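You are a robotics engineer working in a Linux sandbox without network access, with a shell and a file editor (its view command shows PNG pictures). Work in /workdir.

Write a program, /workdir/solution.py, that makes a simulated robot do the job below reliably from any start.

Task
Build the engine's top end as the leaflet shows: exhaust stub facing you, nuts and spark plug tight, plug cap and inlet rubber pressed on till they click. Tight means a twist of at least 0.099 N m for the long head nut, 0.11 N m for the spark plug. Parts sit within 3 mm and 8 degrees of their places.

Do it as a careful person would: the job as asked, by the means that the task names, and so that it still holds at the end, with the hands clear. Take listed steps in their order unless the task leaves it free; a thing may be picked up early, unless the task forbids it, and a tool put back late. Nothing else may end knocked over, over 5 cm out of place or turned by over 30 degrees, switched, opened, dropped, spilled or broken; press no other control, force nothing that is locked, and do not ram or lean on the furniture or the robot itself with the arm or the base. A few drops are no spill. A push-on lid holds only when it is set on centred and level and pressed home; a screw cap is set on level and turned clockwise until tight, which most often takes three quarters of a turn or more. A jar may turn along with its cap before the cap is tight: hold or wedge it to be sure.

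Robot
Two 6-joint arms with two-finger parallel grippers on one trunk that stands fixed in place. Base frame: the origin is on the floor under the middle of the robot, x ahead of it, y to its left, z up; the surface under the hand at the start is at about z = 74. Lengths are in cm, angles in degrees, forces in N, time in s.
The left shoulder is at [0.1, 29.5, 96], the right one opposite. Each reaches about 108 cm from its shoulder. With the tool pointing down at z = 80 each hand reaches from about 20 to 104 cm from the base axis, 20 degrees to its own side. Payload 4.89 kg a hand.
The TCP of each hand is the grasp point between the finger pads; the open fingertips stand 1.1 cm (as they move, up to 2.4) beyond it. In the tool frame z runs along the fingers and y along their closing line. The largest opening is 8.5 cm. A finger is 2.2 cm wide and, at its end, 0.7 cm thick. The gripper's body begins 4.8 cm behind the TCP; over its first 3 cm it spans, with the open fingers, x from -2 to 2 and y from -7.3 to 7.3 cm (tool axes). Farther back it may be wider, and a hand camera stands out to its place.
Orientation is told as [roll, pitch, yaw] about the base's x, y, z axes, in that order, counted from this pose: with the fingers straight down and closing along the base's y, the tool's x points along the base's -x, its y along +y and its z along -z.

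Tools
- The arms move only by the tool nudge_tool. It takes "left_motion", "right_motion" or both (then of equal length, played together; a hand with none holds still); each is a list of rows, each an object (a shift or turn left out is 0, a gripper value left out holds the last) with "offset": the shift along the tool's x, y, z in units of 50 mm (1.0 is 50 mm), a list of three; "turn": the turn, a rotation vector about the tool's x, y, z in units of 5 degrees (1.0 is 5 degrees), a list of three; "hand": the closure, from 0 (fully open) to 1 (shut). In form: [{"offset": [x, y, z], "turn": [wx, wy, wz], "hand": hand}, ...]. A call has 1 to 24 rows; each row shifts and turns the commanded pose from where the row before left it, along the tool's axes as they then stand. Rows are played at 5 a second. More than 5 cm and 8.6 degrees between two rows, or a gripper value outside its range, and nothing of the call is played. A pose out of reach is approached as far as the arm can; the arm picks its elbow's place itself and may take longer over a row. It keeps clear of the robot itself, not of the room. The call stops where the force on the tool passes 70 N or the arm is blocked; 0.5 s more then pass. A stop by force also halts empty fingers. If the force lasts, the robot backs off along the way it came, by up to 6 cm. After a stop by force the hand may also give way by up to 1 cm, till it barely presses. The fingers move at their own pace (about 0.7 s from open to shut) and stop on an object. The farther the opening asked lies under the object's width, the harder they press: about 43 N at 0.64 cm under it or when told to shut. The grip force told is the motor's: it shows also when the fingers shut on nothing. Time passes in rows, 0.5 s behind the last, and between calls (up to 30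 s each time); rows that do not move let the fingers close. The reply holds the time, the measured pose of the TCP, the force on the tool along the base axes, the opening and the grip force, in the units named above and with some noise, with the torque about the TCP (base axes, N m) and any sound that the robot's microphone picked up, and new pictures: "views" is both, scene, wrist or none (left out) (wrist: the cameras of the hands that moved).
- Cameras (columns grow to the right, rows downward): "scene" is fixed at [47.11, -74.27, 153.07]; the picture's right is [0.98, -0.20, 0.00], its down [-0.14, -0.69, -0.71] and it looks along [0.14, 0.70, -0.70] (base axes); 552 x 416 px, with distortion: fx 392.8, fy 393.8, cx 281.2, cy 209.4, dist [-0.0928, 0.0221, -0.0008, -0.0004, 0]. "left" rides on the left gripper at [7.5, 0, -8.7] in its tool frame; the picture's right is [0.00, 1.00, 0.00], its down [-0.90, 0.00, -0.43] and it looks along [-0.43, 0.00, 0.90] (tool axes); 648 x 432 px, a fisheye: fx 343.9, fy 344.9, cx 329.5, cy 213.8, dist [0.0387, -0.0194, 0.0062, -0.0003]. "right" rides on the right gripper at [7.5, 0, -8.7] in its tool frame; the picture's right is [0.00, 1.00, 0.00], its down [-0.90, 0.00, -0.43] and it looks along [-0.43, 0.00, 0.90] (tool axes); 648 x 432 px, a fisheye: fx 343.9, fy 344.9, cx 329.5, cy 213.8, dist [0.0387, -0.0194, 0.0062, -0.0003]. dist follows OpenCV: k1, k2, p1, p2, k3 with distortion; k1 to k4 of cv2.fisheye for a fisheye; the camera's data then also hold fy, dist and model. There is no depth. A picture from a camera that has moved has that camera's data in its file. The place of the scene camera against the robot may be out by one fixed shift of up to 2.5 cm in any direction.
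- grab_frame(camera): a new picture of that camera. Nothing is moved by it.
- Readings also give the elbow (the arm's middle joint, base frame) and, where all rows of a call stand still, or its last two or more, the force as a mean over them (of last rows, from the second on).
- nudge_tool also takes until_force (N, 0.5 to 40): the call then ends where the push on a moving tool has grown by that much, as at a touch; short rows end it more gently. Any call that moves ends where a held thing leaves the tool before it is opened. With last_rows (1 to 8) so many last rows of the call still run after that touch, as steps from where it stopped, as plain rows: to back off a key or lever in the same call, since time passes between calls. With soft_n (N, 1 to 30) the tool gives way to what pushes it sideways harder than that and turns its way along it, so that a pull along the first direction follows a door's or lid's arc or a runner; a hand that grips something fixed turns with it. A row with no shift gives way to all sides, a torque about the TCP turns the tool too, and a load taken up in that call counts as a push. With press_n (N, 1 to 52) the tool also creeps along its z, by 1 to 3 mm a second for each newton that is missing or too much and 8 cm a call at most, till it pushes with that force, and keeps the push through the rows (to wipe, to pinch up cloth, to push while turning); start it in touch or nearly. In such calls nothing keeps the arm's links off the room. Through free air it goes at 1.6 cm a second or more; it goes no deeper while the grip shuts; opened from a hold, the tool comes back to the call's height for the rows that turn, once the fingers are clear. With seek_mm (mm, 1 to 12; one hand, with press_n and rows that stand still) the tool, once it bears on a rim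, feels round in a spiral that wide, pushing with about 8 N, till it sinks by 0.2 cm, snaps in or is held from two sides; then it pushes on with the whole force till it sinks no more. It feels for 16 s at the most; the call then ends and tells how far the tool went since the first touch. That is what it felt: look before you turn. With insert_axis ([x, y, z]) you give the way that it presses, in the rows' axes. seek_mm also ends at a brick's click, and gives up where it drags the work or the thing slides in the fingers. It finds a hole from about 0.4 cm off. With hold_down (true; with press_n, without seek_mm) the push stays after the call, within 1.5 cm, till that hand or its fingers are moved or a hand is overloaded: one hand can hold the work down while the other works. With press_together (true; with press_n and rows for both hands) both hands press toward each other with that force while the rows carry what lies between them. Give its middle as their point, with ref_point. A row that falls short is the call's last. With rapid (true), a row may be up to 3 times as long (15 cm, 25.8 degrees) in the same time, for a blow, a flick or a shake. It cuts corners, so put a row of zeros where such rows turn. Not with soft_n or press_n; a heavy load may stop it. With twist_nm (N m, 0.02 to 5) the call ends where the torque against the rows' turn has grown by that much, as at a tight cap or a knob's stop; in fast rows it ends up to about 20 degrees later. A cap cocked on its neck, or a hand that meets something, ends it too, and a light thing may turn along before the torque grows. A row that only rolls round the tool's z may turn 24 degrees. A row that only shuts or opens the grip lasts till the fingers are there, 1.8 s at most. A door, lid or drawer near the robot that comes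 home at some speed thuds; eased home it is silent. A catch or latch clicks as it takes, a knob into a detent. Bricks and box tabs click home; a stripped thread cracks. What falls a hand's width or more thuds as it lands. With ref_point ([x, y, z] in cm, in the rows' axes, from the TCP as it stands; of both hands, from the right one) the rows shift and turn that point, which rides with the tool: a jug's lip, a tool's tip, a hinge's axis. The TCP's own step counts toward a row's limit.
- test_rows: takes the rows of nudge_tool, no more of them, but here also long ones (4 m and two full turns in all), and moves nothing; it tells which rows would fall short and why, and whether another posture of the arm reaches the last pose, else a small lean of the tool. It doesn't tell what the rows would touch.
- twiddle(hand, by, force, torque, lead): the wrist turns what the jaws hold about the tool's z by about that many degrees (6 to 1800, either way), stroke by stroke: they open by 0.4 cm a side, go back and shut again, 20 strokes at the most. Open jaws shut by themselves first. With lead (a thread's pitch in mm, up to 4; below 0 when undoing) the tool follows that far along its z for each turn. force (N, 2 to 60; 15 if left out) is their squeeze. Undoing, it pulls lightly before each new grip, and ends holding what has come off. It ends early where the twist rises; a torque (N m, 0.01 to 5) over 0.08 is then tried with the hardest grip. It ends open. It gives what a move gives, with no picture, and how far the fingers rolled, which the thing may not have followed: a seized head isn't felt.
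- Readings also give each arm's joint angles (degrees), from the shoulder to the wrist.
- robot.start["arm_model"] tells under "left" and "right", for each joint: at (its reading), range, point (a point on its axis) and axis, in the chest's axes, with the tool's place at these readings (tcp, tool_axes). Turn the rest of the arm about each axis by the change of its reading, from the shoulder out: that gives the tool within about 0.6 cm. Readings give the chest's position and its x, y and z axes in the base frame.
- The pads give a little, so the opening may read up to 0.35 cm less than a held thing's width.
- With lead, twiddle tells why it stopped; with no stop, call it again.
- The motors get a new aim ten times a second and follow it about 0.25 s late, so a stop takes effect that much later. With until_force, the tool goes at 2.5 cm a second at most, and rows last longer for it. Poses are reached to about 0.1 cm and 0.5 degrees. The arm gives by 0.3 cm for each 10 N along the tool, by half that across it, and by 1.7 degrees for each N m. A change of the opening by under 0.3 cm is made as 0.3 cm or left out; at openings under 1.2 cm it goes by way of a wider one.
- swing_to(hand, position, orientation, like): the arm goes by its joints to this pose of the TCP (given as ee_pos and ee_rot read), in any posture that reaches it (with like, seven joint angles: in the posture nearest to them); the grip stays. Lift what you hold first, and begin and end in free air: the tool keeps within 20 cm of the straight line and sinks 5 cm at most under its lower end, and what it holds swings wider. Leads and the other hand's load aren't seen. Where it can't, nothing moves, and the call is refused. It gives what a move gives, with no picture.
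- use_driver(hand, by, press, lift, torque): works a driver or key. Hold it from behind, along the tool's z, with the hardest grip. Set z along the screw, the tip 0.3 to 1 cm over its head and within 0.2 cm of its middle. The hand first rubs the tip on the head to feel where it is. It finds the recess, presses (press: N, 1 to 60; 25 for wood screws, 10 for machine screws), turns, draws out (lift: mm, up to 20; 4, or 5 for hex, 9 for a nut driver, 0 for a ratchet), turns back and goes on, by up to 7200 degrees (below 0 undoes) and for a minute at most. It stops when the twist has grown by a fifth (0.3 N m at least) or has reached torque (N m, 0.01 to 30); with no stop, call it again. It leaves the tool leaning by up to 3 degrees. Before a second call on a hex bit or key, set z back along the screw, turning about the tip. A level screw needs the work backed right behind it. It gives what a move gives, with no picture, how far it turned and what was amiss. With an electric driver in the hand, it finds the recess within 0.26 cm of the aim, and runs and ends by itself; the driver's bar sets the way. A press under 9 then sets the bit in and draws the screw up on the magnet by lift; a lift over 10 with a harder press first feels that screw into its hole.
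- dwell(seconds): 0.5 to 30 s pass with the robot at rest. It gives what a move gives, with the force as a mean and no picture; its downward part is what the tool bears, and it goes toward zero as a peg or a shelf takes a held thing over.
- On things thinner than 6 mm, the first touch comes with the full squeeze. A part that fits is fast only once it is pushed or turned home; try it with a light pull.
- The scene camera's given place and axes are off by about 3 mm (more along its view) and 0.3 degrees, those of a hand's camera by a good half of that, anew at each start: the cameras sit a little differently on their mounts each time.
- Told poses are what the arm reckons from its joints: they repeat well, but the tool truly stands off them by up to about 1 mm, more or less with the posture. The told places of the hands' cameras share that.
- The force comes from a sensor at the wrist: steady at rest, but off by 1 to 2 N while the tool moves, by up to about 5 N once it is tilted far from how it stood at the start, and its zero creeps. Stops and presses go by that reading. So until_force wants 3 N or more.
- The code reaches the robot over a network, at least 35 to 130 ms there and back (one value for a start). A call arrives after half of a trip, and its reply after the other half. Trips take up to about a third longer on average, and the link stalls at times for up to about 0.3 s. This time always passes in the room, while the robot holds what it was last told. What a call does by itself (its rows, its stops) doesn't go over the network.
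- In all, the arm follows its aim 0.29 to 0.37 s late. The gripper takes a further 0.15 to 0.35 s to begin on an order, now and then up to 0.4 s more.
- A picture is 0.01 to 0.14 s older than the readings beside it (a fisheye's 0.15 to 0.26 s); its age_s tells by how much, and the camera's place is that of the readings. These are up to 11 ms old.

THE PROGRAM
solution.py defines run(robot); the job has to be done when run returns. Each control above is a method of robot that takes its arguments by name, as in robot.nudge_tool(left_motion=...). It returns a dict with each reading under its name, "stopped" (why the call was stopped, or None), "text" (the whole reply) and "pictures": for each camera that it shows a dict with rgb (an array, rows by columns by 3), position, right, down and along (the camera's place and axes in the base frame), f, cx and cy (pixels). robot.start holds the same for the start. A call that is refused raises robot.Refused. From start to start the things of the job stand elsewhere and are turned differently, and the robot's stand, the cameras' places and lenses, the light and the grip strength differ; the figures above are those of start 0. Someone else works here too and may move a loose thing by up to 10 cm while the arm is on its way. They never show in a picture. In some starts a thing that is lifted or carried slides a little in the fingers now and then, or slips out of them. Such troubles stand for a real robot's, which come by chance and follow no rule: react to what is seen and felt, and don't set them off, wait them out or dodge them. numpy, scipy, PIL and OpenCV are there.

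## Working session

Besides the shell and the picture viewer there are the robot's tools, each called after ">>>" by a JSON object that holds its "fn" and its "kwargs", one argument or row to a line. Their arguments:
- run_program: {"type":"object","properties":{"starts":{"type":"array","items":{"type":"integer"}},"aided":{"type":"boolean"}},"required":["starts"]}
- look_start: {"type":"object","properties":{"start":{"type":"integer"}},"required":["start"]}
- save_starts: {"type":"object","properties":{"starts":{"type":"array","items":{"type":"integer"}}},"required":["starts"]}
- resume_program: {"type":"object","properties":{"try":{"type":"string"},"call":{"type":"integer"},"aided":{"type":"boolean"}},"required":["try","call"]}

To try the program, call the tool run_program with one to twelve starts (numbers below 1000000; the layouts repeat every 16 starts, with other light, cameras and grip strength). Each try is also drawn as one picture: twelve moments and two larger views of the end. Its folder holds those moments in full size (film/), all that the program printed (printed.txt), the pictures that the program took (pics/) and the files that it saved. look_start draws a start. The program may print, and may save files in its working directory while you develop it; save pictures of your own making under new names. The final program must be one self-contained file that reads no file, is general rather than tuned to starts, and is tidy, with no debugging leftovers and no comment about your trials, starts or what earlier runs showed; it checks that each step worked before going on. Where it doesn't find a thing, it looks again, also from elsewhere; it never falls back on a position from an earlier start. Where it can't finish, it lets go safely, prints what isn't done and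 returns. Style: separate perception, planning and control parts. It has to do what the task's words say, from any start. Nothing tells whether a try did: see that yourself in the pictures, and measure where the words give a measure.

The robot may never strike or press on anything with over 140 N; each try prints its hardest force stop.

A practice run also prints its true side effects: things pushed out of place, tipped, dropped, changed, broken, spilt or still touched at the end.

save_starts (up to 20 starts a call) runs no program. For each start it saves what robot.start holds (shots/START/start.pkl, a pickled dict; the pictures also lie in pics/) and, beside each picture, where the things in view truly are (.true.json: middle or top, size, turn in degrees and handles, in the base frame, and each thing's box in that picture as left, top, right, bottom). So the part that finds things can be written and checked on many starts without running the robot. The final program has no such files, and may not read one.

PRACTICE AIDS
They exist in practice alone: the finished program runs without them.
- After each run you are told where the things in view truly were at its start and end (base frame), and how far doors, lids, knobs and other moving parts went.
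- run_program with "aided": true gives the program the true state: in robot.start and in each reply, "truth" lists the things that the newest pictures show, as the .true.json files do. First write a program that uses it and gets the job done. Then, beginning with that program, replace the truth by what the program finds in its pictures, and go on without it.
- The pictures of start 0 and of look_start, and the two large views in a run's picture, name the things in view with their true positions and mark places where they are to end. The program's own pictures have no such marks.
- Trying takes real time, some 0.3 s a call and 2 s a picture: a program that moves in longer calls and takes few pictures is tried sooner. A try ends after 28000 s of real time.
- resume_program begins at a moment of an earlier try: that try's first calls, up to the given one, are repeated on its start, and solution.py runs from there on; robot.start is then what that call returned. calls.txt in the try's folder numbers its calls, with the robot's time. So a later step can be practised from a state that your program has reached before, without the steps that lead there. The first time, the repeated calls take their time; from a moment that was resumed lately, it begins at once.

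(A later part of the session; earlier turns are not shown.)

>>> {"fn": "run_program", "kwargs": {
  "starts": [200,201,202,203,204,205,206,207,208,209,210,211]
}}

```text
start 200: the program ran to its end; ended at 1976 s after 967 calls; force stops 0; side effects: none; picture: runs/040_start200/film.png
truly, at the start (base frame, cm): green base gasket middle [84.3, 19.5, 75.8], turned -101.0 degrees; copper head gasket middle [86.9, 33.3, 75.8], turned -101.0 degrees; cylinder barrel middle [61.2, 18.8, 77.4], turned -69.0 degrees; cylinder head middle [57.2, 36.8, 75.3], turned 5.0 degrees; dowel sleeve middle [92.9, -13.4, 74.8], turned -99.0 degrees; dowel sleeve middle [74.8, -46.9, 74.8], turned -42.0 degrees; head washer middle [66.0, -22.0, 75.8], turned -90.0 degrees; head washer middle [66.0, -27.5, 75.8], turned -90.0 degrees; head washer middle [66.0, -33.0, 75.8], turned -90.0 degrees; head washer middle [66.0, -38.5, 75.8], turned -90.0 degrees; long head nut middle [76.9, -21.6, 75.5], turned -165.0 degrees; long head nut middle [88.8, -23.0, 74.6], turned -109.0 degrees; long head nut middle [57.2, -13.9, 74.6], turned 21.0 degrees; long head nut middle [57.6, -36.2, 75.5], turned -85.0 degrees; spark plug middle [63.0, -47.1, 75.0], turned 53.0 degrees; red plug cap middle [60.0, -8.8, 75.0], turned -174.0 degrees
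truly, at the end (base frame, cm): green base gasket middle [74.6, 3.1, 87.9], turned -90.0 degrees; cylinder barrel middle [73.3, 3.0, 91.4], turned -90.0 degrees; cylinder head middle [74.5, 2.9, 96.3], turned -90.0 degrees; head washer middle [71.6, 5.8, 96.3], turned -91.0 degrees; head washer middle [77.4, 0.1, 96.3], turned -90.0 degrees; head washer middle [77.4, 5.8, 96.3], turned -91.0 degrees; head washer middle [71.6, 0.0, 96.3], turned -91.0 degrees; long head nut middle [71.6, 5.9, 97.8], turned -94.0 degrees; long head nut middle [71.6, 0.1, 97.8], turned -103.0 degrees; long head nut middle [77.4, 0.1, 97.8], turned 85.0 degrees; long head nut middle [77.4, 5.9, 97.8], turned -101.0 degrees; spark plug middle [74.5, 2.9, 99.3], turned -84.0 degrees; red plug cap middle [74.5, 2.9, 101.4], turned -120.0 degrees; inlet rubber middle [74.5, -6.8, 87.5], turned 180.0 degrees
Trying again: the dowel has moved.
Trying again: the left arm did not get through (stopped in row 6 (left hand): the held thing left the tool; the commanded pose is now the measured one).
Trying again: the barrel slipped out.
The top end is built.

start 201: the program ran to its end; ended at 2060 s after 1010 calls; force stops 0; side effects: none; picture: runs/040_start201/film.png
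truly, at the start (base frame, cm): green base gasket middle [80.5, 22.3, 75.8], turned -105.0 degrees; copper head gasket middle [84.1, 35.8, 75.8], turned -105.0 degrees; cylinder barrel middle [63.8, 19.8, 77.4], turned 69.0 degrees; cylinder head middle [59.3, -1.1, 75.3], turned -166.0 degrees; dowel sleeve middle [98.3, -36.5, 74.8], turned -133.0 degrees; dowel sleeve middle [51.3, -10.5, 74.8], turned -119.0 degrees; head washer middle [66.0, -22.0, 75.8], turned -90.0 degrees; head washer middle [66.0, -27.5, 75.8], turned -90.0 degrees; head washer middle [66.0, -33.0, 75.8], turned -90.0 degrees; head washer middle [66.0, -38.5, 75.8], turned -90.0 degrees; long head nut middle [55.7, -11.1, 74.6], turned 172.0 degrees; long head nut middle [69.2, -10.5, 75.4], turned -136.0 degrees; long head nut middle [54.1, -19.3, 74.6], turned 155.0 degrees; long head nut middle [92.9, -39.9, 74.6], turned -101.0 degrees; spark plug middle [82.9, -7.5, 75.0], turned 109.0 degrees; red plug cap middle [75.8, -19.8, 75.9], turned -180.0 degrees
truly, at the end (base frame, cm): green base gasket middle [74.5, 3.0, 87.9], turned -180.0 degrees; cylinder barrel middle [73.3, 3.0, 91.4], turned -90.0 degrees; cylinder head middle [74.5, 3.0, 96.3], turned -90.0 degrees; head washer middle [71.6, 5.9, 96.3], turned -91.0 degrees; head washer middle [71.6, 0.1, 96.3], turned -91.0 degrees; head washer middle [77.4, 5.8, 96.3], turned 90.0 degrees; long head nut middle [71.6, 0.1, 97.8], turned 76.0 degrees; long head nut middle [71.6, 5.9, 97.8], turned -96.0 degrees; long head nut middle [77.4, 0.1, 97.8], turned 151.0 degrees; long head nut middle [77.4, 5.9, 97.8], turned -104.0 degrees; spark plug middle [74.5, 3.0, 99.3], turned -73.0 degrees; red plug cap middle [74.5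, 3.0, 101.4], turned -66.0 degrees; inlet rubber middle [74.5, -6.8, 87.5], turned 36.0 degrees
Trying again: the dowel slipped out.
The top end is built.

start 202: the program ran to its end; ended at 2012 s after 974 calls; force stops 0; side effects: none; picture: runs/040_start202/film.png
truly, at the start (base frame, cm): green base gasket middle [86.1, 23.7, 75.8], turned -82.0 degrees; copper head gasket middle [84.1, 37.6, 75.8], turned -82.0 degrees; cylinder barrel middle [56.1, 13.4, 77.4], turned 160.0 degrees; cylinder head middle [64.9, 32.6, 75.3], turned -123.0 degrees; dowel sleeve middle [72.9, 16.1, 74.8], turned -84.0 degrees; dowel sleeve middle [63.0, -2.8, 74.8], turned 145.0 degrees; head washer middle [66.0, -22.0, 75.8], turned -90.0 degrees; head washer middle [66.0, -27.5, 75.8], turned -90.0 degrees; head washer middle [66.0, -33.0, 75.8], turned -90.0 degrees; head washer middle [66.0, -38.5, 75.8], turned -90.0 degrees; long head nut middle [87.4, -44.6, 74.6], turned 112.0 degrees; long head nut middle [85.2, -9.1, 74.6], turned 85.0 degrees; long head nut middle [60.6, -14.8, 74.6], turned -13.0 degrees; long head nut middle [64.9, -12.2, 74.6], turned 96.0 degrees; spark plug middle [76.6, -25.4, 75.9], turned -164.0 degrees; red plug cap middle [69.9, -47.2, 75.0], turned 145.0 degrees
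truly, at the end (base frame, cm): green base gasket middle [74.5, 3.0, 87.9], turned -90.0 degrees; cylinder barrel middle [73.3, 3.0, 91.4], turned -90.0 degrees; cylinder head middle [74.5, 3.1, 96.3], turned -90.0 degrees; head washer middle [77.4, 0.1, 96.3], turned -91.0 degrees; head washer middle [71.6, 0.1, 96.3], turned -88.0 degrees; long head nut middle [71.6, 5.9, 97.8], turned -94.0 degrees; long head nut middle [71.6, 0.1, 97.8], turned 75.0 degrees; long head nut middle [77.4, 0.1, 97.8], turned 94.0 degrees; spark plug middle [74.5, 3.1, 99.3], turned -102.0 degrees; red plug cap middle [74.5, 3.1, 101.4], turned 153.0 degrees; inlet rubber middle [74.5, -6.8, 87.5], turned -159.0 degrees
Trying again: the right arm has no free way.
Trying again: the head nut has turned in the fingers.
The top end is built.

start 203: the program ran to its end; ended at 2148 s after 1020 calls; force stops 0; side effects: none; picture: runs/040_start203/film.png
truly, at the start (base frame, cm): green base gasket middle [79.5, 22.7, 75.8], turned -87.0 degrees; copper head gasket middle [78.9, 36.7, 75.8], turned -87.0 degrees; cylinder barrel middle [60.5, 18.2, 77.4], turned 112.0 degrees; cylinder head middle [64.4, 35.4, 75.3], turned -100.0 degrees; dowel sleeve middle [90.5, -6.6, 74.8], turned 90.0 degrees; dowel sleeve middle [84.7, -37.7, 74.8], turned 10.0 degrees; head washer middle [63.4, -21.6, 75.8], turned -92.0 degrees; head washer middle [63.2, -27.1, 75.8], turned -92.0 degrees; head washer middle [63.0, -32.6, 75.8], turned -92.0 degrees; head washer middle [62.8, -38.1, 75.8], turned -92.0 degrees; long head nut middle [90.0, -23.4, 74.6], turned -44.0 degrees; long head nut middle [83.5, -20.2, 74.6], turned -14.0 degrees; long head nut middle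 [67.0, -6.4, 74.6], turned 163.0 degrees; spark plug middle [88.1, 5.9, 75.0], turned 161.0 degrees; red plug cap middle [88.6, -13.9, 75.0], turned 122.0 degrees; inlet rubber middle [60.8, -50.1, 75.5], turned -54.0 degrees
truly, at the end (base frame, cm): green base gasket middle [74.5, 3.1, 87.9], turned -90.0 degrees; cylinder barrel middle [73.3, 3.0, 91.4], turned -90.0 degrees; cylinder head middle [74.5, 2.9, 96.3], turned -90.0 degrees; head washer middle [71.6, 0.0, 96.3], turned -92.0 degrees; head washer middle [77.4, 5.8, 96.3], turned 90.0 degrees; head washer middle [71.6, 5.9, 96.3], turned -91.0 degrees; long head nut middle [71.6, 0.1, 97.8], turned 142.0 degrees; long head nut middle [71.6, 5.9, 97.8], turned -93.0 degrees; long head nut middle [77.4, 0.1, 97.8], turned 148.0 degrees; long head nut middle [77.4, 5.9, 97.8], turned 16.0 degrees; spark plug middle [74.5, 2.9, 99.3], turned 66.0 degrees; red plug cap middle [74.5, 2.9, 101.4], turned -105.0 degrees; inlet rubber middle [74.5, -6.8, 87.5], turned -36.0 degrees
Trying again: the dowel is not where it seemed to be.
The top end is built.

start 204: the program ran to its end; ended at 2416 s after 1147 calls; force stops 0; side effects: none; picture: runs/040_start204/film.png
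truly, at the start (base frame, cm): green base gasket middle [85.8, 21.5, 75.8], turned -85.0 degrees; copper head gasket middle [84.7, 35.5, 75.8], turned -85.0 degrees; cylinder barrel middle [58.2, 3.5, 77.4], turned -97.0 degrees; cylinder head middle [66.9, 21.5, 75.3], turned 45.0 degrees; dowel sleeve middle [66.7, -32.3, 75.7], turned -155.0 degrees; dowel sleeve middle [88.2, -28.0, 74.8], turned 137.0 degrees; head washer middle [68.4, -16.8, 75.8], turned -108.0 degrees; head washer middle [66.7, -22.0, 75.8], turned -108.0 degrees; head washer middle [65.0, -27.2, 75.8], turned -108.0 degrees; head washer middle [63.3, -32.5, 75.8], turned -108.0 degrees; long head nut middle [60.5, -6.1, 74.6], turned 160.0 degrees; long head nut middle [72.0, -44.3, 74.6], turned 159.0 degrees; long head nut middle [72.7, -22.3, 75.5], turned 73.0 degrees; long head nut middle [76.7, -29.1, 75.5], turned 112.0 degrees; spark plug middle [88.8, -1.6, 75.0], turned -107.0 degrees; red plug cap middle [85.3, -30.6, 75.0], turned 53.0 degrees
truly, at the end (base frame, cm): green base gasket middle [74.5, 3.0, 87.9], turned -91.0 degrees; cylinder barrel middle [73.3, 2.9, 91.4], turned -89.0 degrees; cylinder head middle [74.5, 3.0, 96.3], turned 90.0 degrees; head washer middle [71.6, 0.1, 96.3], turned -91.0 degrees; head washer middle [77.4, 5.9, 96.3], turned 90.0 degrees; head washer middle [71.6, 5.9, 96.3], turned 88.0 degrees; long head nut middle [71.6, 0.1, 97.8], turned 76.0 degrees; long head nut middle [77.4, 0.1, 97.8], turned -95.0 degrees; long head nut middle [77.4, 5.9, 97.8], turned -109.0 degrees; long head nut middle [71.6, 5.9, 97.8], turned -96.0 degrees; spark plug middle [74.5, 3.0, 99.3], turned 141.0 degrees; red plug cap middle [74.5, 3.0, 101.4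], turned -121.0 degrees; inlet rubber middle [74.5, -6.8, 87.5], turned -144.0 degrees
Trying again: the fingers missed the spark plug.
Trying again: the spark plug is not where it seemed to be.
Trying again: the spark plug is not where it seemed to be.
Trying again: the spark plug is not where it seemed to be.
Trying again: the spark plug is not where it seemed to be.
Trying again: the spark plug is not where it seemed to be.
Trying again: the left arm has no free way.
Trying again: the left arm has no free way.
The top end is built.

start 205: the program ran to its end; ended at 2761 s after 1285 calls; force stops 0; side effects: none; picture: runs/040_start205/film.png
truly, at the start (base frame, cm): green base gasket middle [94.9, 20.2, 75.8], turned -68.0 degrees; copper head gasket middle [89.8, 33.2, 75.8], turned -68.0 degrees; cylinder barrel middle [68.8, 11.2, 77.4], turned 84.0 degrees; cylinder head middle [72.1, 30.3, 75.3], turned 112.0 degrees; dowel sleeve middle [64.6, -42.0, 75.7], turned -167.0 degrees; dowel sleeve middle [81.7, -15.1, 74.8], turned 34.0 degrees; head washer middle [75.1, -24.2, 75.8], turned -92.0 degrees; head washer middle [74.9, -29.6, 75.8], turned -92.0 degrees; head washer middle [74.7, -35.1, 75.8], turned -92.0 degrees; head washer middle [74.5, -40.6, 75.8], turned -92.0 degrees; long head nut middle [74.0, -5.3, 74.6], turned 22.0 degrees; long head nut middle [94.8, -7.6, 74.6], turned -126.0 degrees; long head nut middle [78.3, -44.6, 75.5], turned -89.0 degrees; long head nut middle [90.3, -34.9, 75.5], turned -42.0 degrees; spark plug middle [84.8, -34.3, 75.9], turned -2.0 degrees; red plug cap middle [75.6, -14.7, 75.0], turned 136.0 degrees
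truly, at the end (base frame, cm): green base gasket middle [84.5, 2.9, 87.9], turned 0.0 degrees; cylinder barrel middle [83.3, 3.0, 91.4], turned -90.0 degrees; cylinder head middle [84.4, 3.0, 96.3], turned -90.0 degrees; head washer middle [87.4, 0.1, 96.3], turned 90.0 degrees; head washer middle [87.4, 5.8, 96.3], turned 74.0 degrees; head washer middle [81.6, 0.1, 96.3], turned 90.0 degrees; head washer middle [81.6, 5.9, 96.3], turned 88.0 degrees; long head nut middle [87.4, 5.9, 97.8], turned -103.0 degrees; long head nut middle [81.6, 5.9, 97.8], turned -90.0 degrees; long head nut middle [87.4, 0.1, 97.8], turned -102.0 degrees; long head nut middle [81.6, 0.1, 97.8], turned -101.0 degrees; spark plug middle [84.4, 3.0, 99.3], turned -92.0 degrees; red plug cap middle [84.4, 3.0, 101.5], turned -131.0 degrees; inlet rubber middle [84.5, -6.8, 87.5], turned 151.0 degrees
Trying again: the right arm has no free way.
Trying again: the fingers missed the washer.
Trying again: the fingers missed the washer.
Trying again: the right arm did not get through (stopped in row 4 (right hand): the held thing left the tool; the commanded pose is now the measured one).
Trying again: the fingers missed the washer.
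Trying again: the fingers missed the washer.
Trying again: the right arm did not get through (stopped in row 24 (right hand): the held thing left the tool; the commanded pose is now the measured one).
Trying again: the fingers missed the washer.
Trying again: the plug cap has moved.
Trying again: the plug cap does not click.
Trying again: the plug cap does not click.
Trying again: the plug cap does not click.
Trying again: the plug cap does not click.
Trying again: the plug cap does not click.
Trying again: the plug cap does not click.
Trying again: the plug cap does not click.
Stopped: the plug cap does not click. Not done: plug cap.

start 206: the program ran to its end; ended at 2180 s after 1005 calls; force stops 0; side effects: none; picture: runs/040_start206/film.png
truly, at the start (base frame, cm): green base gasket middle [72.9, 11.4, 75.8], turned -95.0 degrees; copper head gasket middle [74.1, 25.3, 75.8], turned -95.0 degrees; cylinder barrel middle [46.8, -2.9, 77.4], turned -128.0 degrees; cylinder head middle [48.4, 26.0, 75.3], turned 37.0 degrees; dowel sleeve middle [56.8, 2.2, 74.8], turned -152.0 degrees; dowel sleeve middle [52.7, -16.4, 74.8], turned -54.0 degrees; head washer middle [54.6, -34.6, 75.8], turned -95.0 degrees; head washer middle [54.1, -40.1, 75.8], turned -95.0 degrees; head washer middle [53.6, -45.6, 75.8], turned -95.0 degrees; head washer middle [53.1, -51.1, 75.8], turned -95.0 degrees; long head nut middle [63.8, -23.1, 74.6], turned -104.0 degrees; long head nut middle [74.8, -16.9, 74.6], turned -108.0 degrees; long head nut middle [75.4, -5.7, 74.6], turned -31.0 degrees; long head nut middle [44.4, -18.5, 74.6], turned -52.0 degrees; spark plug middle [41.7, -33.8, 75.0], turned -63.0 degrees; red plug cap middle [45.1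, -44.0, 75.9], turned -148.0 degrees
truly, at the end (base frame, cm): green base gasket middle [64.5, -7.0, 87.9], turned -90.0 degrees; cylinder barrel middle [63.3, -7.1, 91.4], turned -89.0 degrees; cylinder head middle [64.4, -7.1, 96.3], turned -90.0 degrees; long head nut middle [67.4, -9.9, 97.8], turned 29.0 degrees; long head nut middle [61.6, -9.9, 97.8], turned 84.0 degrees; long head nut middle [61.6, -4.1, 97.8], turned 86.0 degrees; long head nut middle [67.4, -4.1, 97.8], turned -103.0 degrees; spark plug middle [64.4, -7.1, 99.3], turned -96.0 degrees; red plug cap middle [64.4, -7.1, 101.4], turned -63.0 degrees; inlet rubber middle [64.5, -16.8, 87.5], turned -144.0 degrees; engine parts board middle [57.5, -43.5, 75.2], turned -94.0 degrees
Trying again: the fingers missed the green gasket.
Trying again: the fingers missed the green gasket.
Trying again: the fingers missed the copper gasket.
Trying again: the fingers missed the copper gasket.
Trying again: the fingers missed the head nut.
The top end is built.

start 207: the program ran to its end; ended at 2081 s after 992 calls; force stops 0; side effects: none; picture: runs/040_start207/film.png
truly, at the start (base frame, cm): green base gasket middle [83.0, 22.5, 75.8], turned -90.0 degrees; copper head gasket middle [83.0, 36.5, 75.8], turned -90.0 degrees; cylinder barrel middle [64.2, 22.9, 77.4], turned 90.0 degrees; cylinder head middle [62.3, 38.1, 75.3], turned 75.0 degrees; dowel sleeve middle [59.3, 10.2, 74.8], turned -26.0 degrees; dowel sleeve middle [85.0, -37.6, 75.7], turned 74.0 degrees; head washer middle [69.2, -23.0, 75.8], turned -90.0 degrees; head washer middle [69.3, -28.5, 75.8], turned -90.0 degrees; head washer middle [69.3, -34.0, 75.8], turned -90.0 degrees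; head washer middle [69.4, -39.5, 75.8], turned -90.0 degrees; long head nut middle [74.0, -41.6, 75.5], turned 19.0 degrees; long head nut middle [59.6, -3.3, 74.6], turned 143.0 degrees; long head nut middle [53.6, -25.0, 74.6], turned 118.0 degrees; long head nut middle [86.0, -13.1, 74.6], turned 179.0 degrees; spark plug middle [88.2, 4.2, 75.0], turned -150.0 degrees; red plug cap middle [87.1, -27.9, 75.9], turned 74.0 degrees
truly, at the end (base frame, cm): green base gasket middle [74.5, 3.0, 87.9], turned -90.0 degrees; cylinder barrel middle [73.2, 3.0, 91.4], turned -90.0 degrees; cylinder head middle [74.4, 2.9, 96.3], turned 90.0 degrees; head washer middle [71.6, 5.9, 96.3], turned -91.0 degrees; head washer middle [77.4, 5.8, 96.3], turned 90.0 degrees; head washer middle [71.6, 0.0, 96.3], turned -91.0 degrees; long head nut middle [71.6, 5.9, 97.8], turned -91.0 degrees; long head nut middle [77.4, 5.9, 97.8], turned -103.0 degrees; long head nut middle [77.4, 0.1, 97.8], turned 94.0 degrees; long head nut middle [71.6, 0.1, 97.8], turned -97.0 degrees; spark plug middle [74.4, 2.9, 99.3], turned 112.0 degrees; red plug cap middle [74.4, 2.9, 101.4], turned 63.0 degrees; inlet rubber middle [74.5, -6.8, 87.5], turned -121.0 degrees
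Trying again: the barrel has moved.
The top end is built.

start 208: the program ran to its end; ended at 1997 s after 979 calls; force stops 0; side effects: none; picture: runs/040_start208/film.png
truly, at the start (base frame, cm): green base gasket middle [76.5, 23.3, 75.8], turned -76.0 degrees; copper head gasket middle [73.1, 36.9, 75.8], turned -76.0 degrees; cylinder barrel middle [54.4, 16.9, 77.4], turned -113.0 degrees; cylinder head middle [55.7, 35.2, 75.3], turned 46.0 degrees; dowel sleeve middle [78.3, -27.1, 75.7], turned 19.0 degrees; dowel sleeve middle [45.9, -21.7, 74.8], turned 155.0 degrees; head washer middle [67.4, -27.8, 75.8], turned -82.0 degrees; head washer middle [68.2, -33.2, 75.8], turned -82.0 degrees; head washer middle [69.0, -38.6, 75.8], turned -82.0 degrees; head washer middle [69.8, -44.1, 75.8], turned -82.0 degrees; long head nut middle [50.7, -21.2, 74.6], turned 38.0 degrees; long head nut middle [78.8, -5.7, 74.6], turned -177.0 degrees; long head nut middle [56.9, -8.5, 74.6], turned 151.0 degrees; long head nut middle [83.3, -4.1, 74.6], turned 151.0 degrees; spark plug middle [60.9, 2.5, 75.0], turned 165.0 degrees; red plug cap middle [59.3, -40.5, 75.9], turned -47.0 degrees
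truly, at the end (base frame, cm): green base gasket middle [69.5, 3.0, 87.9], turned -90.0 degrees; cylinder barrel middle [68.2, 3.0, 91.4], turned -90.0 degrees; cylinder head middle [69.4, 3.0, 96.3], turned 90.0 degrees; head washer middle [66.6, 5.9, 96.3], turned -92.0 degrees; head washer middle [66.6, 0.1, 96.3], turned -88.0 degrees; head washer middle [72.4, 5.8, 96.3], turned -90.0 degrees; long head nut middle [72.4, 5.9, 97.8], turned -97.0 degrees; long head nut middle [66.6, 0.1, 97.8], turned -83.0 degrees; long head nut middle [72.4, 0.1, 97.8], turned 76.0 degrees; long head nut middle [66.6, 5.9, 97.8], turned -97.0 degrees; spark plug middle [69.4, 3.0, 99.3], turned 74.0 degrees; red plug cap middle [69.4, 3.0, 101.4], turned -102.0 degrees; inlet rubber middle [69.5, -6.8, 87.5], turned -89.0 degrees
Trying again: the right arm did not get through (stopped in row 8 (right hand): the held thing left the tool; the commanded pose is now the measured one).
The top end is built.

start 209: the program ran to its end; ended at 2430 s after 1079 calls; force stops 0; side effects: none; picture: runs/040_start209/film.png
truly, at the start (base frame, cm): green base gasket middle [87.1, 20.5, 75.8], turned -94.0 degrees; copper head gasket middle [88.1, 34.4, 75.8], turned -94.0 degrees; cylinder barrel middle [65.3, 16.6, 77.4], turned -162.0 degrees; cylinder head middle [67.7, 37.0, 75.3], turned 176.0 degrees; dowel sleeve middle [68.7, -24.7, 75.7], turned 47.0 degrees; dowel sleeve middle [63.1, -6.2, 74.8], turned -151.0 degrees; head washer middle [71.5, -21.0, 75.8], turned -90.0 degrees; head washer middle [71.6, -26.5, 75.8], turned -90.0 degrees; head washer middle [71.6, -32.0, 75.8], turned -90.0 degrees; head washer middle [71.6, -37.5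, 75.8], turned -90.0 degrees; long head nut middle [62.9, -47.8, 74.6], turned -65.0 degrees; long head nut middle [80.8, -17.7, 75.5], turned 91.0 degrees; long head nut middle [85.3, -44.4, 74.6], turned -93.0 degrees; spark plug middle [56.3, -17.3, 75.0], turned 105.0 degrees; red plug cap middle [83.3, -16.0, 75.6], turned 147.0 degrees; inlet rubber middle [59.6, -35.9, 76.0], turned -156.0 degrees
truly, at the end (base frame, cm): green base gasket middle [79.5, 3.0, 87.9], turned -90.0 degrees; cylinder barrel middle [78.3, 2.9, 91.4], turned -90.0 degrees; cylinder head middle [79.5, 2.9, 96.3], turned 90.0 degrees; head washer middle [82.4, 0.0, 96.3], turned 89.0 degrees; head washer middle [76.6, 5.9, 96.3], turned -93.0 degrees; head washer middle [82.4, 5.8, 96.3], turned 88.0 degrees; head washer middle [76.6, 0.1, 96.3], turned -91.0 degrees; long head nut middle [76.6, 0.1, 97.8], turned 19.0 degrees; long head nut middle [82.4, 5.9, 97.8], turned -94.0 degrees; long head nut middle [82.4, 0.1, 97.8], turned -110.0 degrees; long head nut middle [76.6, 5.9, 97.8], turned -90.0 degrees; spark plug middle [79.5, 2.9, 99.3], turned -178.0 degrees; red plug cap middle [79.5, 2.9, 101.4], turned -128.0 degrees; inlet rubber middle [79.5, -6.8, 87.5], turned -149.0 degrees
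Trying again: the fingers met something on their way down.
Trying again: the fingers met something on their way down.
Trying again: the fingers met something on their way down.
Trying again: the fingers met something on their way down.
Trying again: the fingers met something on their way down.
Trying again: the fingers met something on their way down.
Trying again: the fingers met something on their way down.
The top end is built.

start 210: the program ran to its end; ended at 1934 s after 960 calls; force stops 0; side effects: none; picture: runs/040_start210/film.png
truly, at the start (base frame, cm): green base gasket middle [83.8, 23.7, 75.8], turned -97.0 degrees; copper head gasket middle [85.4, 37.6, 75.8], turned -97.0 degrees; cylinder barrel middle [63.2, 18.1, 77.4], turned -108.0 degrees; cylinder head middle [64.8, 33.4, 75.3], turned -42.0 degrees; dowel sleeve middle [67.1, -6.7, 74.6], turned 90.0 degrees; dowel sleeve middle [88.8, -39.3, 75.7], turned -174.0 degrees; head washer middle [74.8, -25.4, 75.8], turned -109.0 degrees; head washer middle [73.0, -30.6, 75.8], turned -109.0 degrees; head washer middle [71.2, -35.8, 75.8], turned -109.0 degrees; head washer middle [69.4, -41.0, 75.8], turned -109.0 degrees; long head nut middle [54.1, -1.4, 74.6], turned -12.0 degrees; long head nut middle [87.3, -26.9, 75.5], turned -117.0 degrees; long head nut middle [64.8, -41.9, 75.5], turned 37.0 degrees; long head nut middle [57.4, -6.9, 74.6], turned 123.0 degrees; spark plug middle [85.6, 9.2, 75.0], turned 31.0 degrees; red plug cap middle [69.8, -47.0, 75.0], turned -100.0 degrees
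truly, at the end (base frame, cm): green base gasket middle [74.5, 3.0, 87.9], turned -90.0 degrees; cylinder barrel middle [73.2, 3.0, 91.4], turned -90.0 degrees; cylinder head middle [74.5, 2.9, 96.3], turned -90.0 degrees; head washer middle [77.4, 0.1, 96.3], turned -92.0 degrees; head washer middle [77.4, 5.9, 96.3], turned 90.0 degrees; head washer middle [71.6, 0.1, 96.3], turned -92.0 degrees; head washer middle [71.6, 5.9, 96.3], turned -93.0 degrees; long head nut middle [71.6, 0.1, 97.8], turned 77.0 degrees; long head nut middle [77.4, 0.1, 97.8], turned -88.0 degrees; long head nut middle [77.4, 5.9, 97.8], turned -104.0 degrees; long head nut middle [71.6, 5.9, 97.8], turned -92.0 degrees; spark plug middle [74.5, 2.9, 99.3], turned 96.0 degrees; red plug cap middle [74.5, 2.9, 101.4], turned -112.0 degrees; inlet rubber middle [74.5, -6.8, 87.5], turned -108.0 degrees
The top end is built.

start 211: the program ran to its end; ended at 1942 s after 981 calls; force stops 1, the hardest at 70 N; side effects: none; picture: runs/040_start211/film.png
truly, at the start (base frame, cm): green base gasket middle [84.6, 19.4, 75.8], turned -87.0 degrees; copper head gasket middle [83.9, 33.4, 75.8], turned -87.0 degrees; cylinder barrel middle [63.0, 8.7, 77.4], turned 127.0 degrees; cylinder head middle [64.8, 25.5, 75.3], turned 173.0 degrees; dowel sleeve middle [83.5, -27.7, 75.7], turned -100.0 degrees; dowel sleeve middle [84.7, -32.0, 75.7], turned 0.0 degrees; head washer middle [71.4, -20.2, 75.8], turned -84.0 degrees; head washer middle [71.9, -25.6, 75.8], turned -84.0 degrees; head washer middle [72.5, -31.1, 75.8], turned -84.0 degrees; head washer middle [73.0, -36.6, 75.8], turned -84.0 degrees; long head nut middle [75.6, -25.6, 75.5], turned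 40.0 degrees; long head nut middle [81.6, -39.5, 75.5], turned -58.0 degrees; long head nut middle [62.5, -21.6, 75.5], turned 9.0 degrees; long head nut middle [89.5, -45.2, 74.6], turned -17.0 degrees; spark plug middle [68.1, -31.7, 75.9], turned -26.0 degrees; red plug cap middle [56.6, -37.8, 75.0], turned 7.0 degrees
truly, at the end (base frame, cm): green base gasket middle [74.5, 3.0, 87.9], turned -90.0 degrees; cylinder barrel middle [73.3, 2.9, 91.4], turned -89.0 degrees; cylinder head middle [74.5, 2.9, 96.3], turned 90.0 degrees; head washer middle [71.6, 5.8, 96.3], turned -92.0 degrees; head washer middle [77.4, 0.0, 96.3], turned -89.0 degrees; head washer middle [77.4, 5.8, 96.3], turned -75.0 degrees; head washer middle [71.6, 0.0, 96.3], turned -90.0 degrees; long head nut middle [77.4, 0.1, 97.8], turned -90.0 degrees; long head nut middle [77.4, 5.9, 97.8], turned -107.0 degrees; long head nut middle [71.6, 0.1, 97.8], turned 76.0 degrees; long head nut middle [71.6, 5.9, 97.8], turned -92.0 degrees; spark plug middle [74.5, 2.9, 99.3], turned -68.0 degrees; red plug cap middle [74.5, 2.9, 101.4], turned -109.0 degrees; inlet rubber middle [74.5, -6.8, 87.5], turned 155.0 degrees
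Trying again: the fingers missed the head.
The top end is built.
```

```bash
cd /workdir; ls; ls runs | tail -30; wc -l solution.py; ls src dev
```

```text
__pycache__
bak
bak.sh
build.py
dev
log.txt
mont.py
pics
pr.sh
runs
shots
solution.py
src
start0
v
038_start44
038_start45
038_start48
038_start50
038_start51
038_start54
039_start101
039_start103
039_start105
039_start106
039_start107
039_start108
039_start109
039_start110
039_start111
039_start96
039_start97
039_start98
040_start200
040_start201
040_start202
040_start203
040_start204
040_start205
040_start206
040_start207
040_start208
040_start209
040_start210
040_start211
2521 solution.py
dev:
_state.py
ba.py
base0.py
chaos.py
dow.py
dw.pkl
dwcmp.py
ed.py
engines.pkl
epi.py
lg.py
lib.py
lint.py
m_eng.py
m_parts.py
m_parts2.py
m_parts3.py
mkresume.py
pads.py
s1.py
sec.py
show.py
surveys.pkl
t_a.py
t_arm.py
t_arm2.py
t_block.py
t_block2.py
t_board.py
t_close.py
t_cop.py
t_cover.py
t_cue.py
t_dowel.py
t_dw.py
t_dw2.py
t_dw3.py
t_eng.py
t_held.py
t_held2.py
t_held3.py
t_hh.py
t_map.py
t_plan.py
t_rub.py
t_shove.py
t_shove2.py
t_stub.py
t_stub2.py
t_table.py
t_tilt.py
t_tumb.py
t_w.py
t_world.py
trace.py
world1.pkl
world10.pkl
world12.pkl
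world14.pkl
world16.pkl
world18.pkl
world20.pkl
world23.pkl
world25.pkl
world27.pkl
world3.pkl
world5.pkl
world6.pkl
world8.pkl
x1.py
x10.py
x11.py
x2.py
x20.py
x3.py
x30.py
x31.py
x32.py
x4.py
x40.py
x41.py
x42.py
x5.py
x6.py
x7.py
x8.py
x9.py
xlib.py

src:
a_geometry.py
b_shapes.py
c_fit.py
d_find.py
e_plan1.py
e_plan2_sight.py
e_plan3_grasp.py
f_control.py
g_scout.py
h_job.py
```

View /workdir/runs/040_start202/film.png

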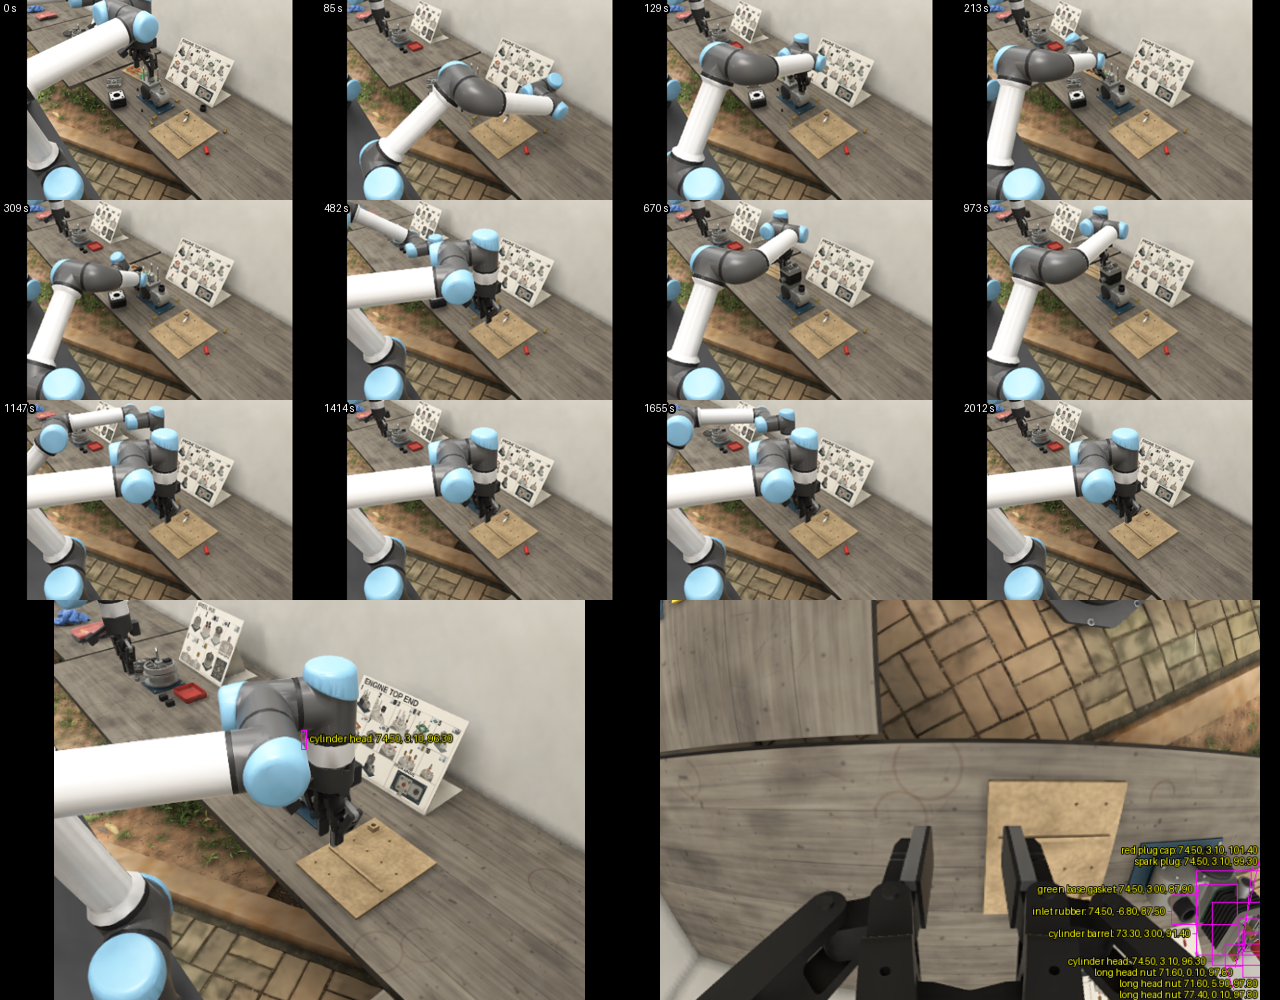

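```bash
cd /workdir; ls runs/040_start202; ls runs/040_start202/pics | tail -12; cat runs/040_start202/printed.txt; echo ------; cat runs/040_start205/printed.txt; tail -80 runs/040_start205/calls.txt | cut -c1-220
```

```text
calls.txt
film
film.png
pics
printed.txt
solution.py
929_right.json
929_right.png
932_right.json
932_right.png
936_right.json
936_right.png
943_right.json
943_right.png
947_right.json
947_right.png
956_right.json
956_right.png
Trying again: the right arm has no free way.
Trying again: the head nut has turned in the fingers.
The top end is built.
------
Trying again: the right arm has no free way.
Trying again: the fingers missed the washer.
Trying again: the fingers missed the washer.
Trying again: the right arm did not get through (stopped in row 4 (right hand): the held thing left the tool; the commanded pose is now the measured one).
Trying again: the fingers missed the washer.
Trying again: the fingers missed the washer.
Trying again: the right arm did not get through (stopped in row 24 (right hand): the held thing left the tool; the commanded pose is now the measured one).
Trying again: the fingers missed the washer.
Trying again: the plug cap has moved.
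Trying again: the plug cap does not click.
Trying again: the plug cap does not click.
Trying again: the plug cap does not click.
Trying again: the plug cap does not click.
Trying again: the plug cap does not click.
Trying again: the plug cap does not click.
Trying again: the plug cap does not click.
Stopped: the plug cap does not click. Not done: plug cap.
1206 2617.4 s nudge_tool
1207 2619.7 s nudge_tool
1208 2621.2 s nudge_tool
1209 2623.4 s nudge_tool
1210 2624.4 s dwell
1211 2624.5 s grab_frame
1212 2626.1 s nudge_tool
1213 2628.2 s nudge_tool
1214 2630.7 s nudge_tool
1215 2633.0 s nudge_tool
1216 2635.3 s nudge_tool
1217 2637.6 s nudge_tool
1218 2639.1 s nudge_tool
1219 2641.2 s nudge_tool
1220 2642.3 s dwell
1221 2642.4 s grab_frame
1222 2644.0 s nudge_tool
1223 2646.1 s nudge_tool
1224 2648.6 s nudge_tool
1225 2651.1 s nudge_tool
1226 2653.4 s nudge_tool
1227 2655.8 s nudge_tool
1228 2657.3 s nudge_tool
1229 2659.4 s nudge_tool
1230 2660.5 s dwell
1231 2660.6 s grab_frame
1232 2662.3 s nudge_tool
1233 2663.4 s nudge_tool
1234 2665.5 s nudge_tool
1235 2668.1 s nudge_tool
1236 2670.4 s nudge_tool
1237 2672.7 s nudge_tool
1238 2675.0 s nudge_tool
1239 2676.5 s nudge_tool
1240 2678.7 s nudge_tool
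1241 2679.8 s dwell
1242 2679.8 s grab_frame
1243 2681.4 s nudge_tool
1244 2682.5 s nudge_tool
1245 2683.6 s nudge_tool
1246 2685.7 s nudge_tool
1247 2688.3 s nudge_tool
1248 2690.6 s nudge_tool
1249 2692.9 s nudge_tool
1250 2695.2 s nudge_tool
1251 2696.8 s nudge_tool
1252 2698.9 s nudge_tool
1253 2700.0 s dwell
1254 2700.1 s grab_frame
1255 2701.6 s nudge_tool
1256 2703.8 s nudge_tool
1257 2706.4 s nudge_tool
1258 2708.7 s nudge_tool
1259 2711.0 s nudge_tool
1260 2713.3 s nudge_tool
1261 2714.9 s nudge_tool
1262 2716.9 s nudge_tool
1263 2718.0 s dwell
1264 2718.1 s grab_frame
1265 2719.6 s nudge_tool
1266 2721.8 s nudge_tool
1267 2724.8 s nudge_tool
1268 2727.1 s nudge_tool
1269 2729.4 s nudge_tool
1270 2731.7 s nudge_tool
1271 2733.2 s nudge_tool
1272 2735.2 s nudge_tool
1273 2736.3 s dwell
1274 2736.3 s grab_frame
1275 2737.7 s nudge_tool
1276 2738.8 s nudge_tool
1277 2739.9 s nudge_tool
1278 2741.1 s nudge_tool
1279 2743.2 s nudge_tool
1280 2747.2 s nudge_tool
1281 2749.5 s nudge_tool
1282 2751.8 s nudge_tool
1283 2754.1 s nudge_tool
1284 2755.6 s nudge_tool
1285 2760.7 s nudge_tool
```

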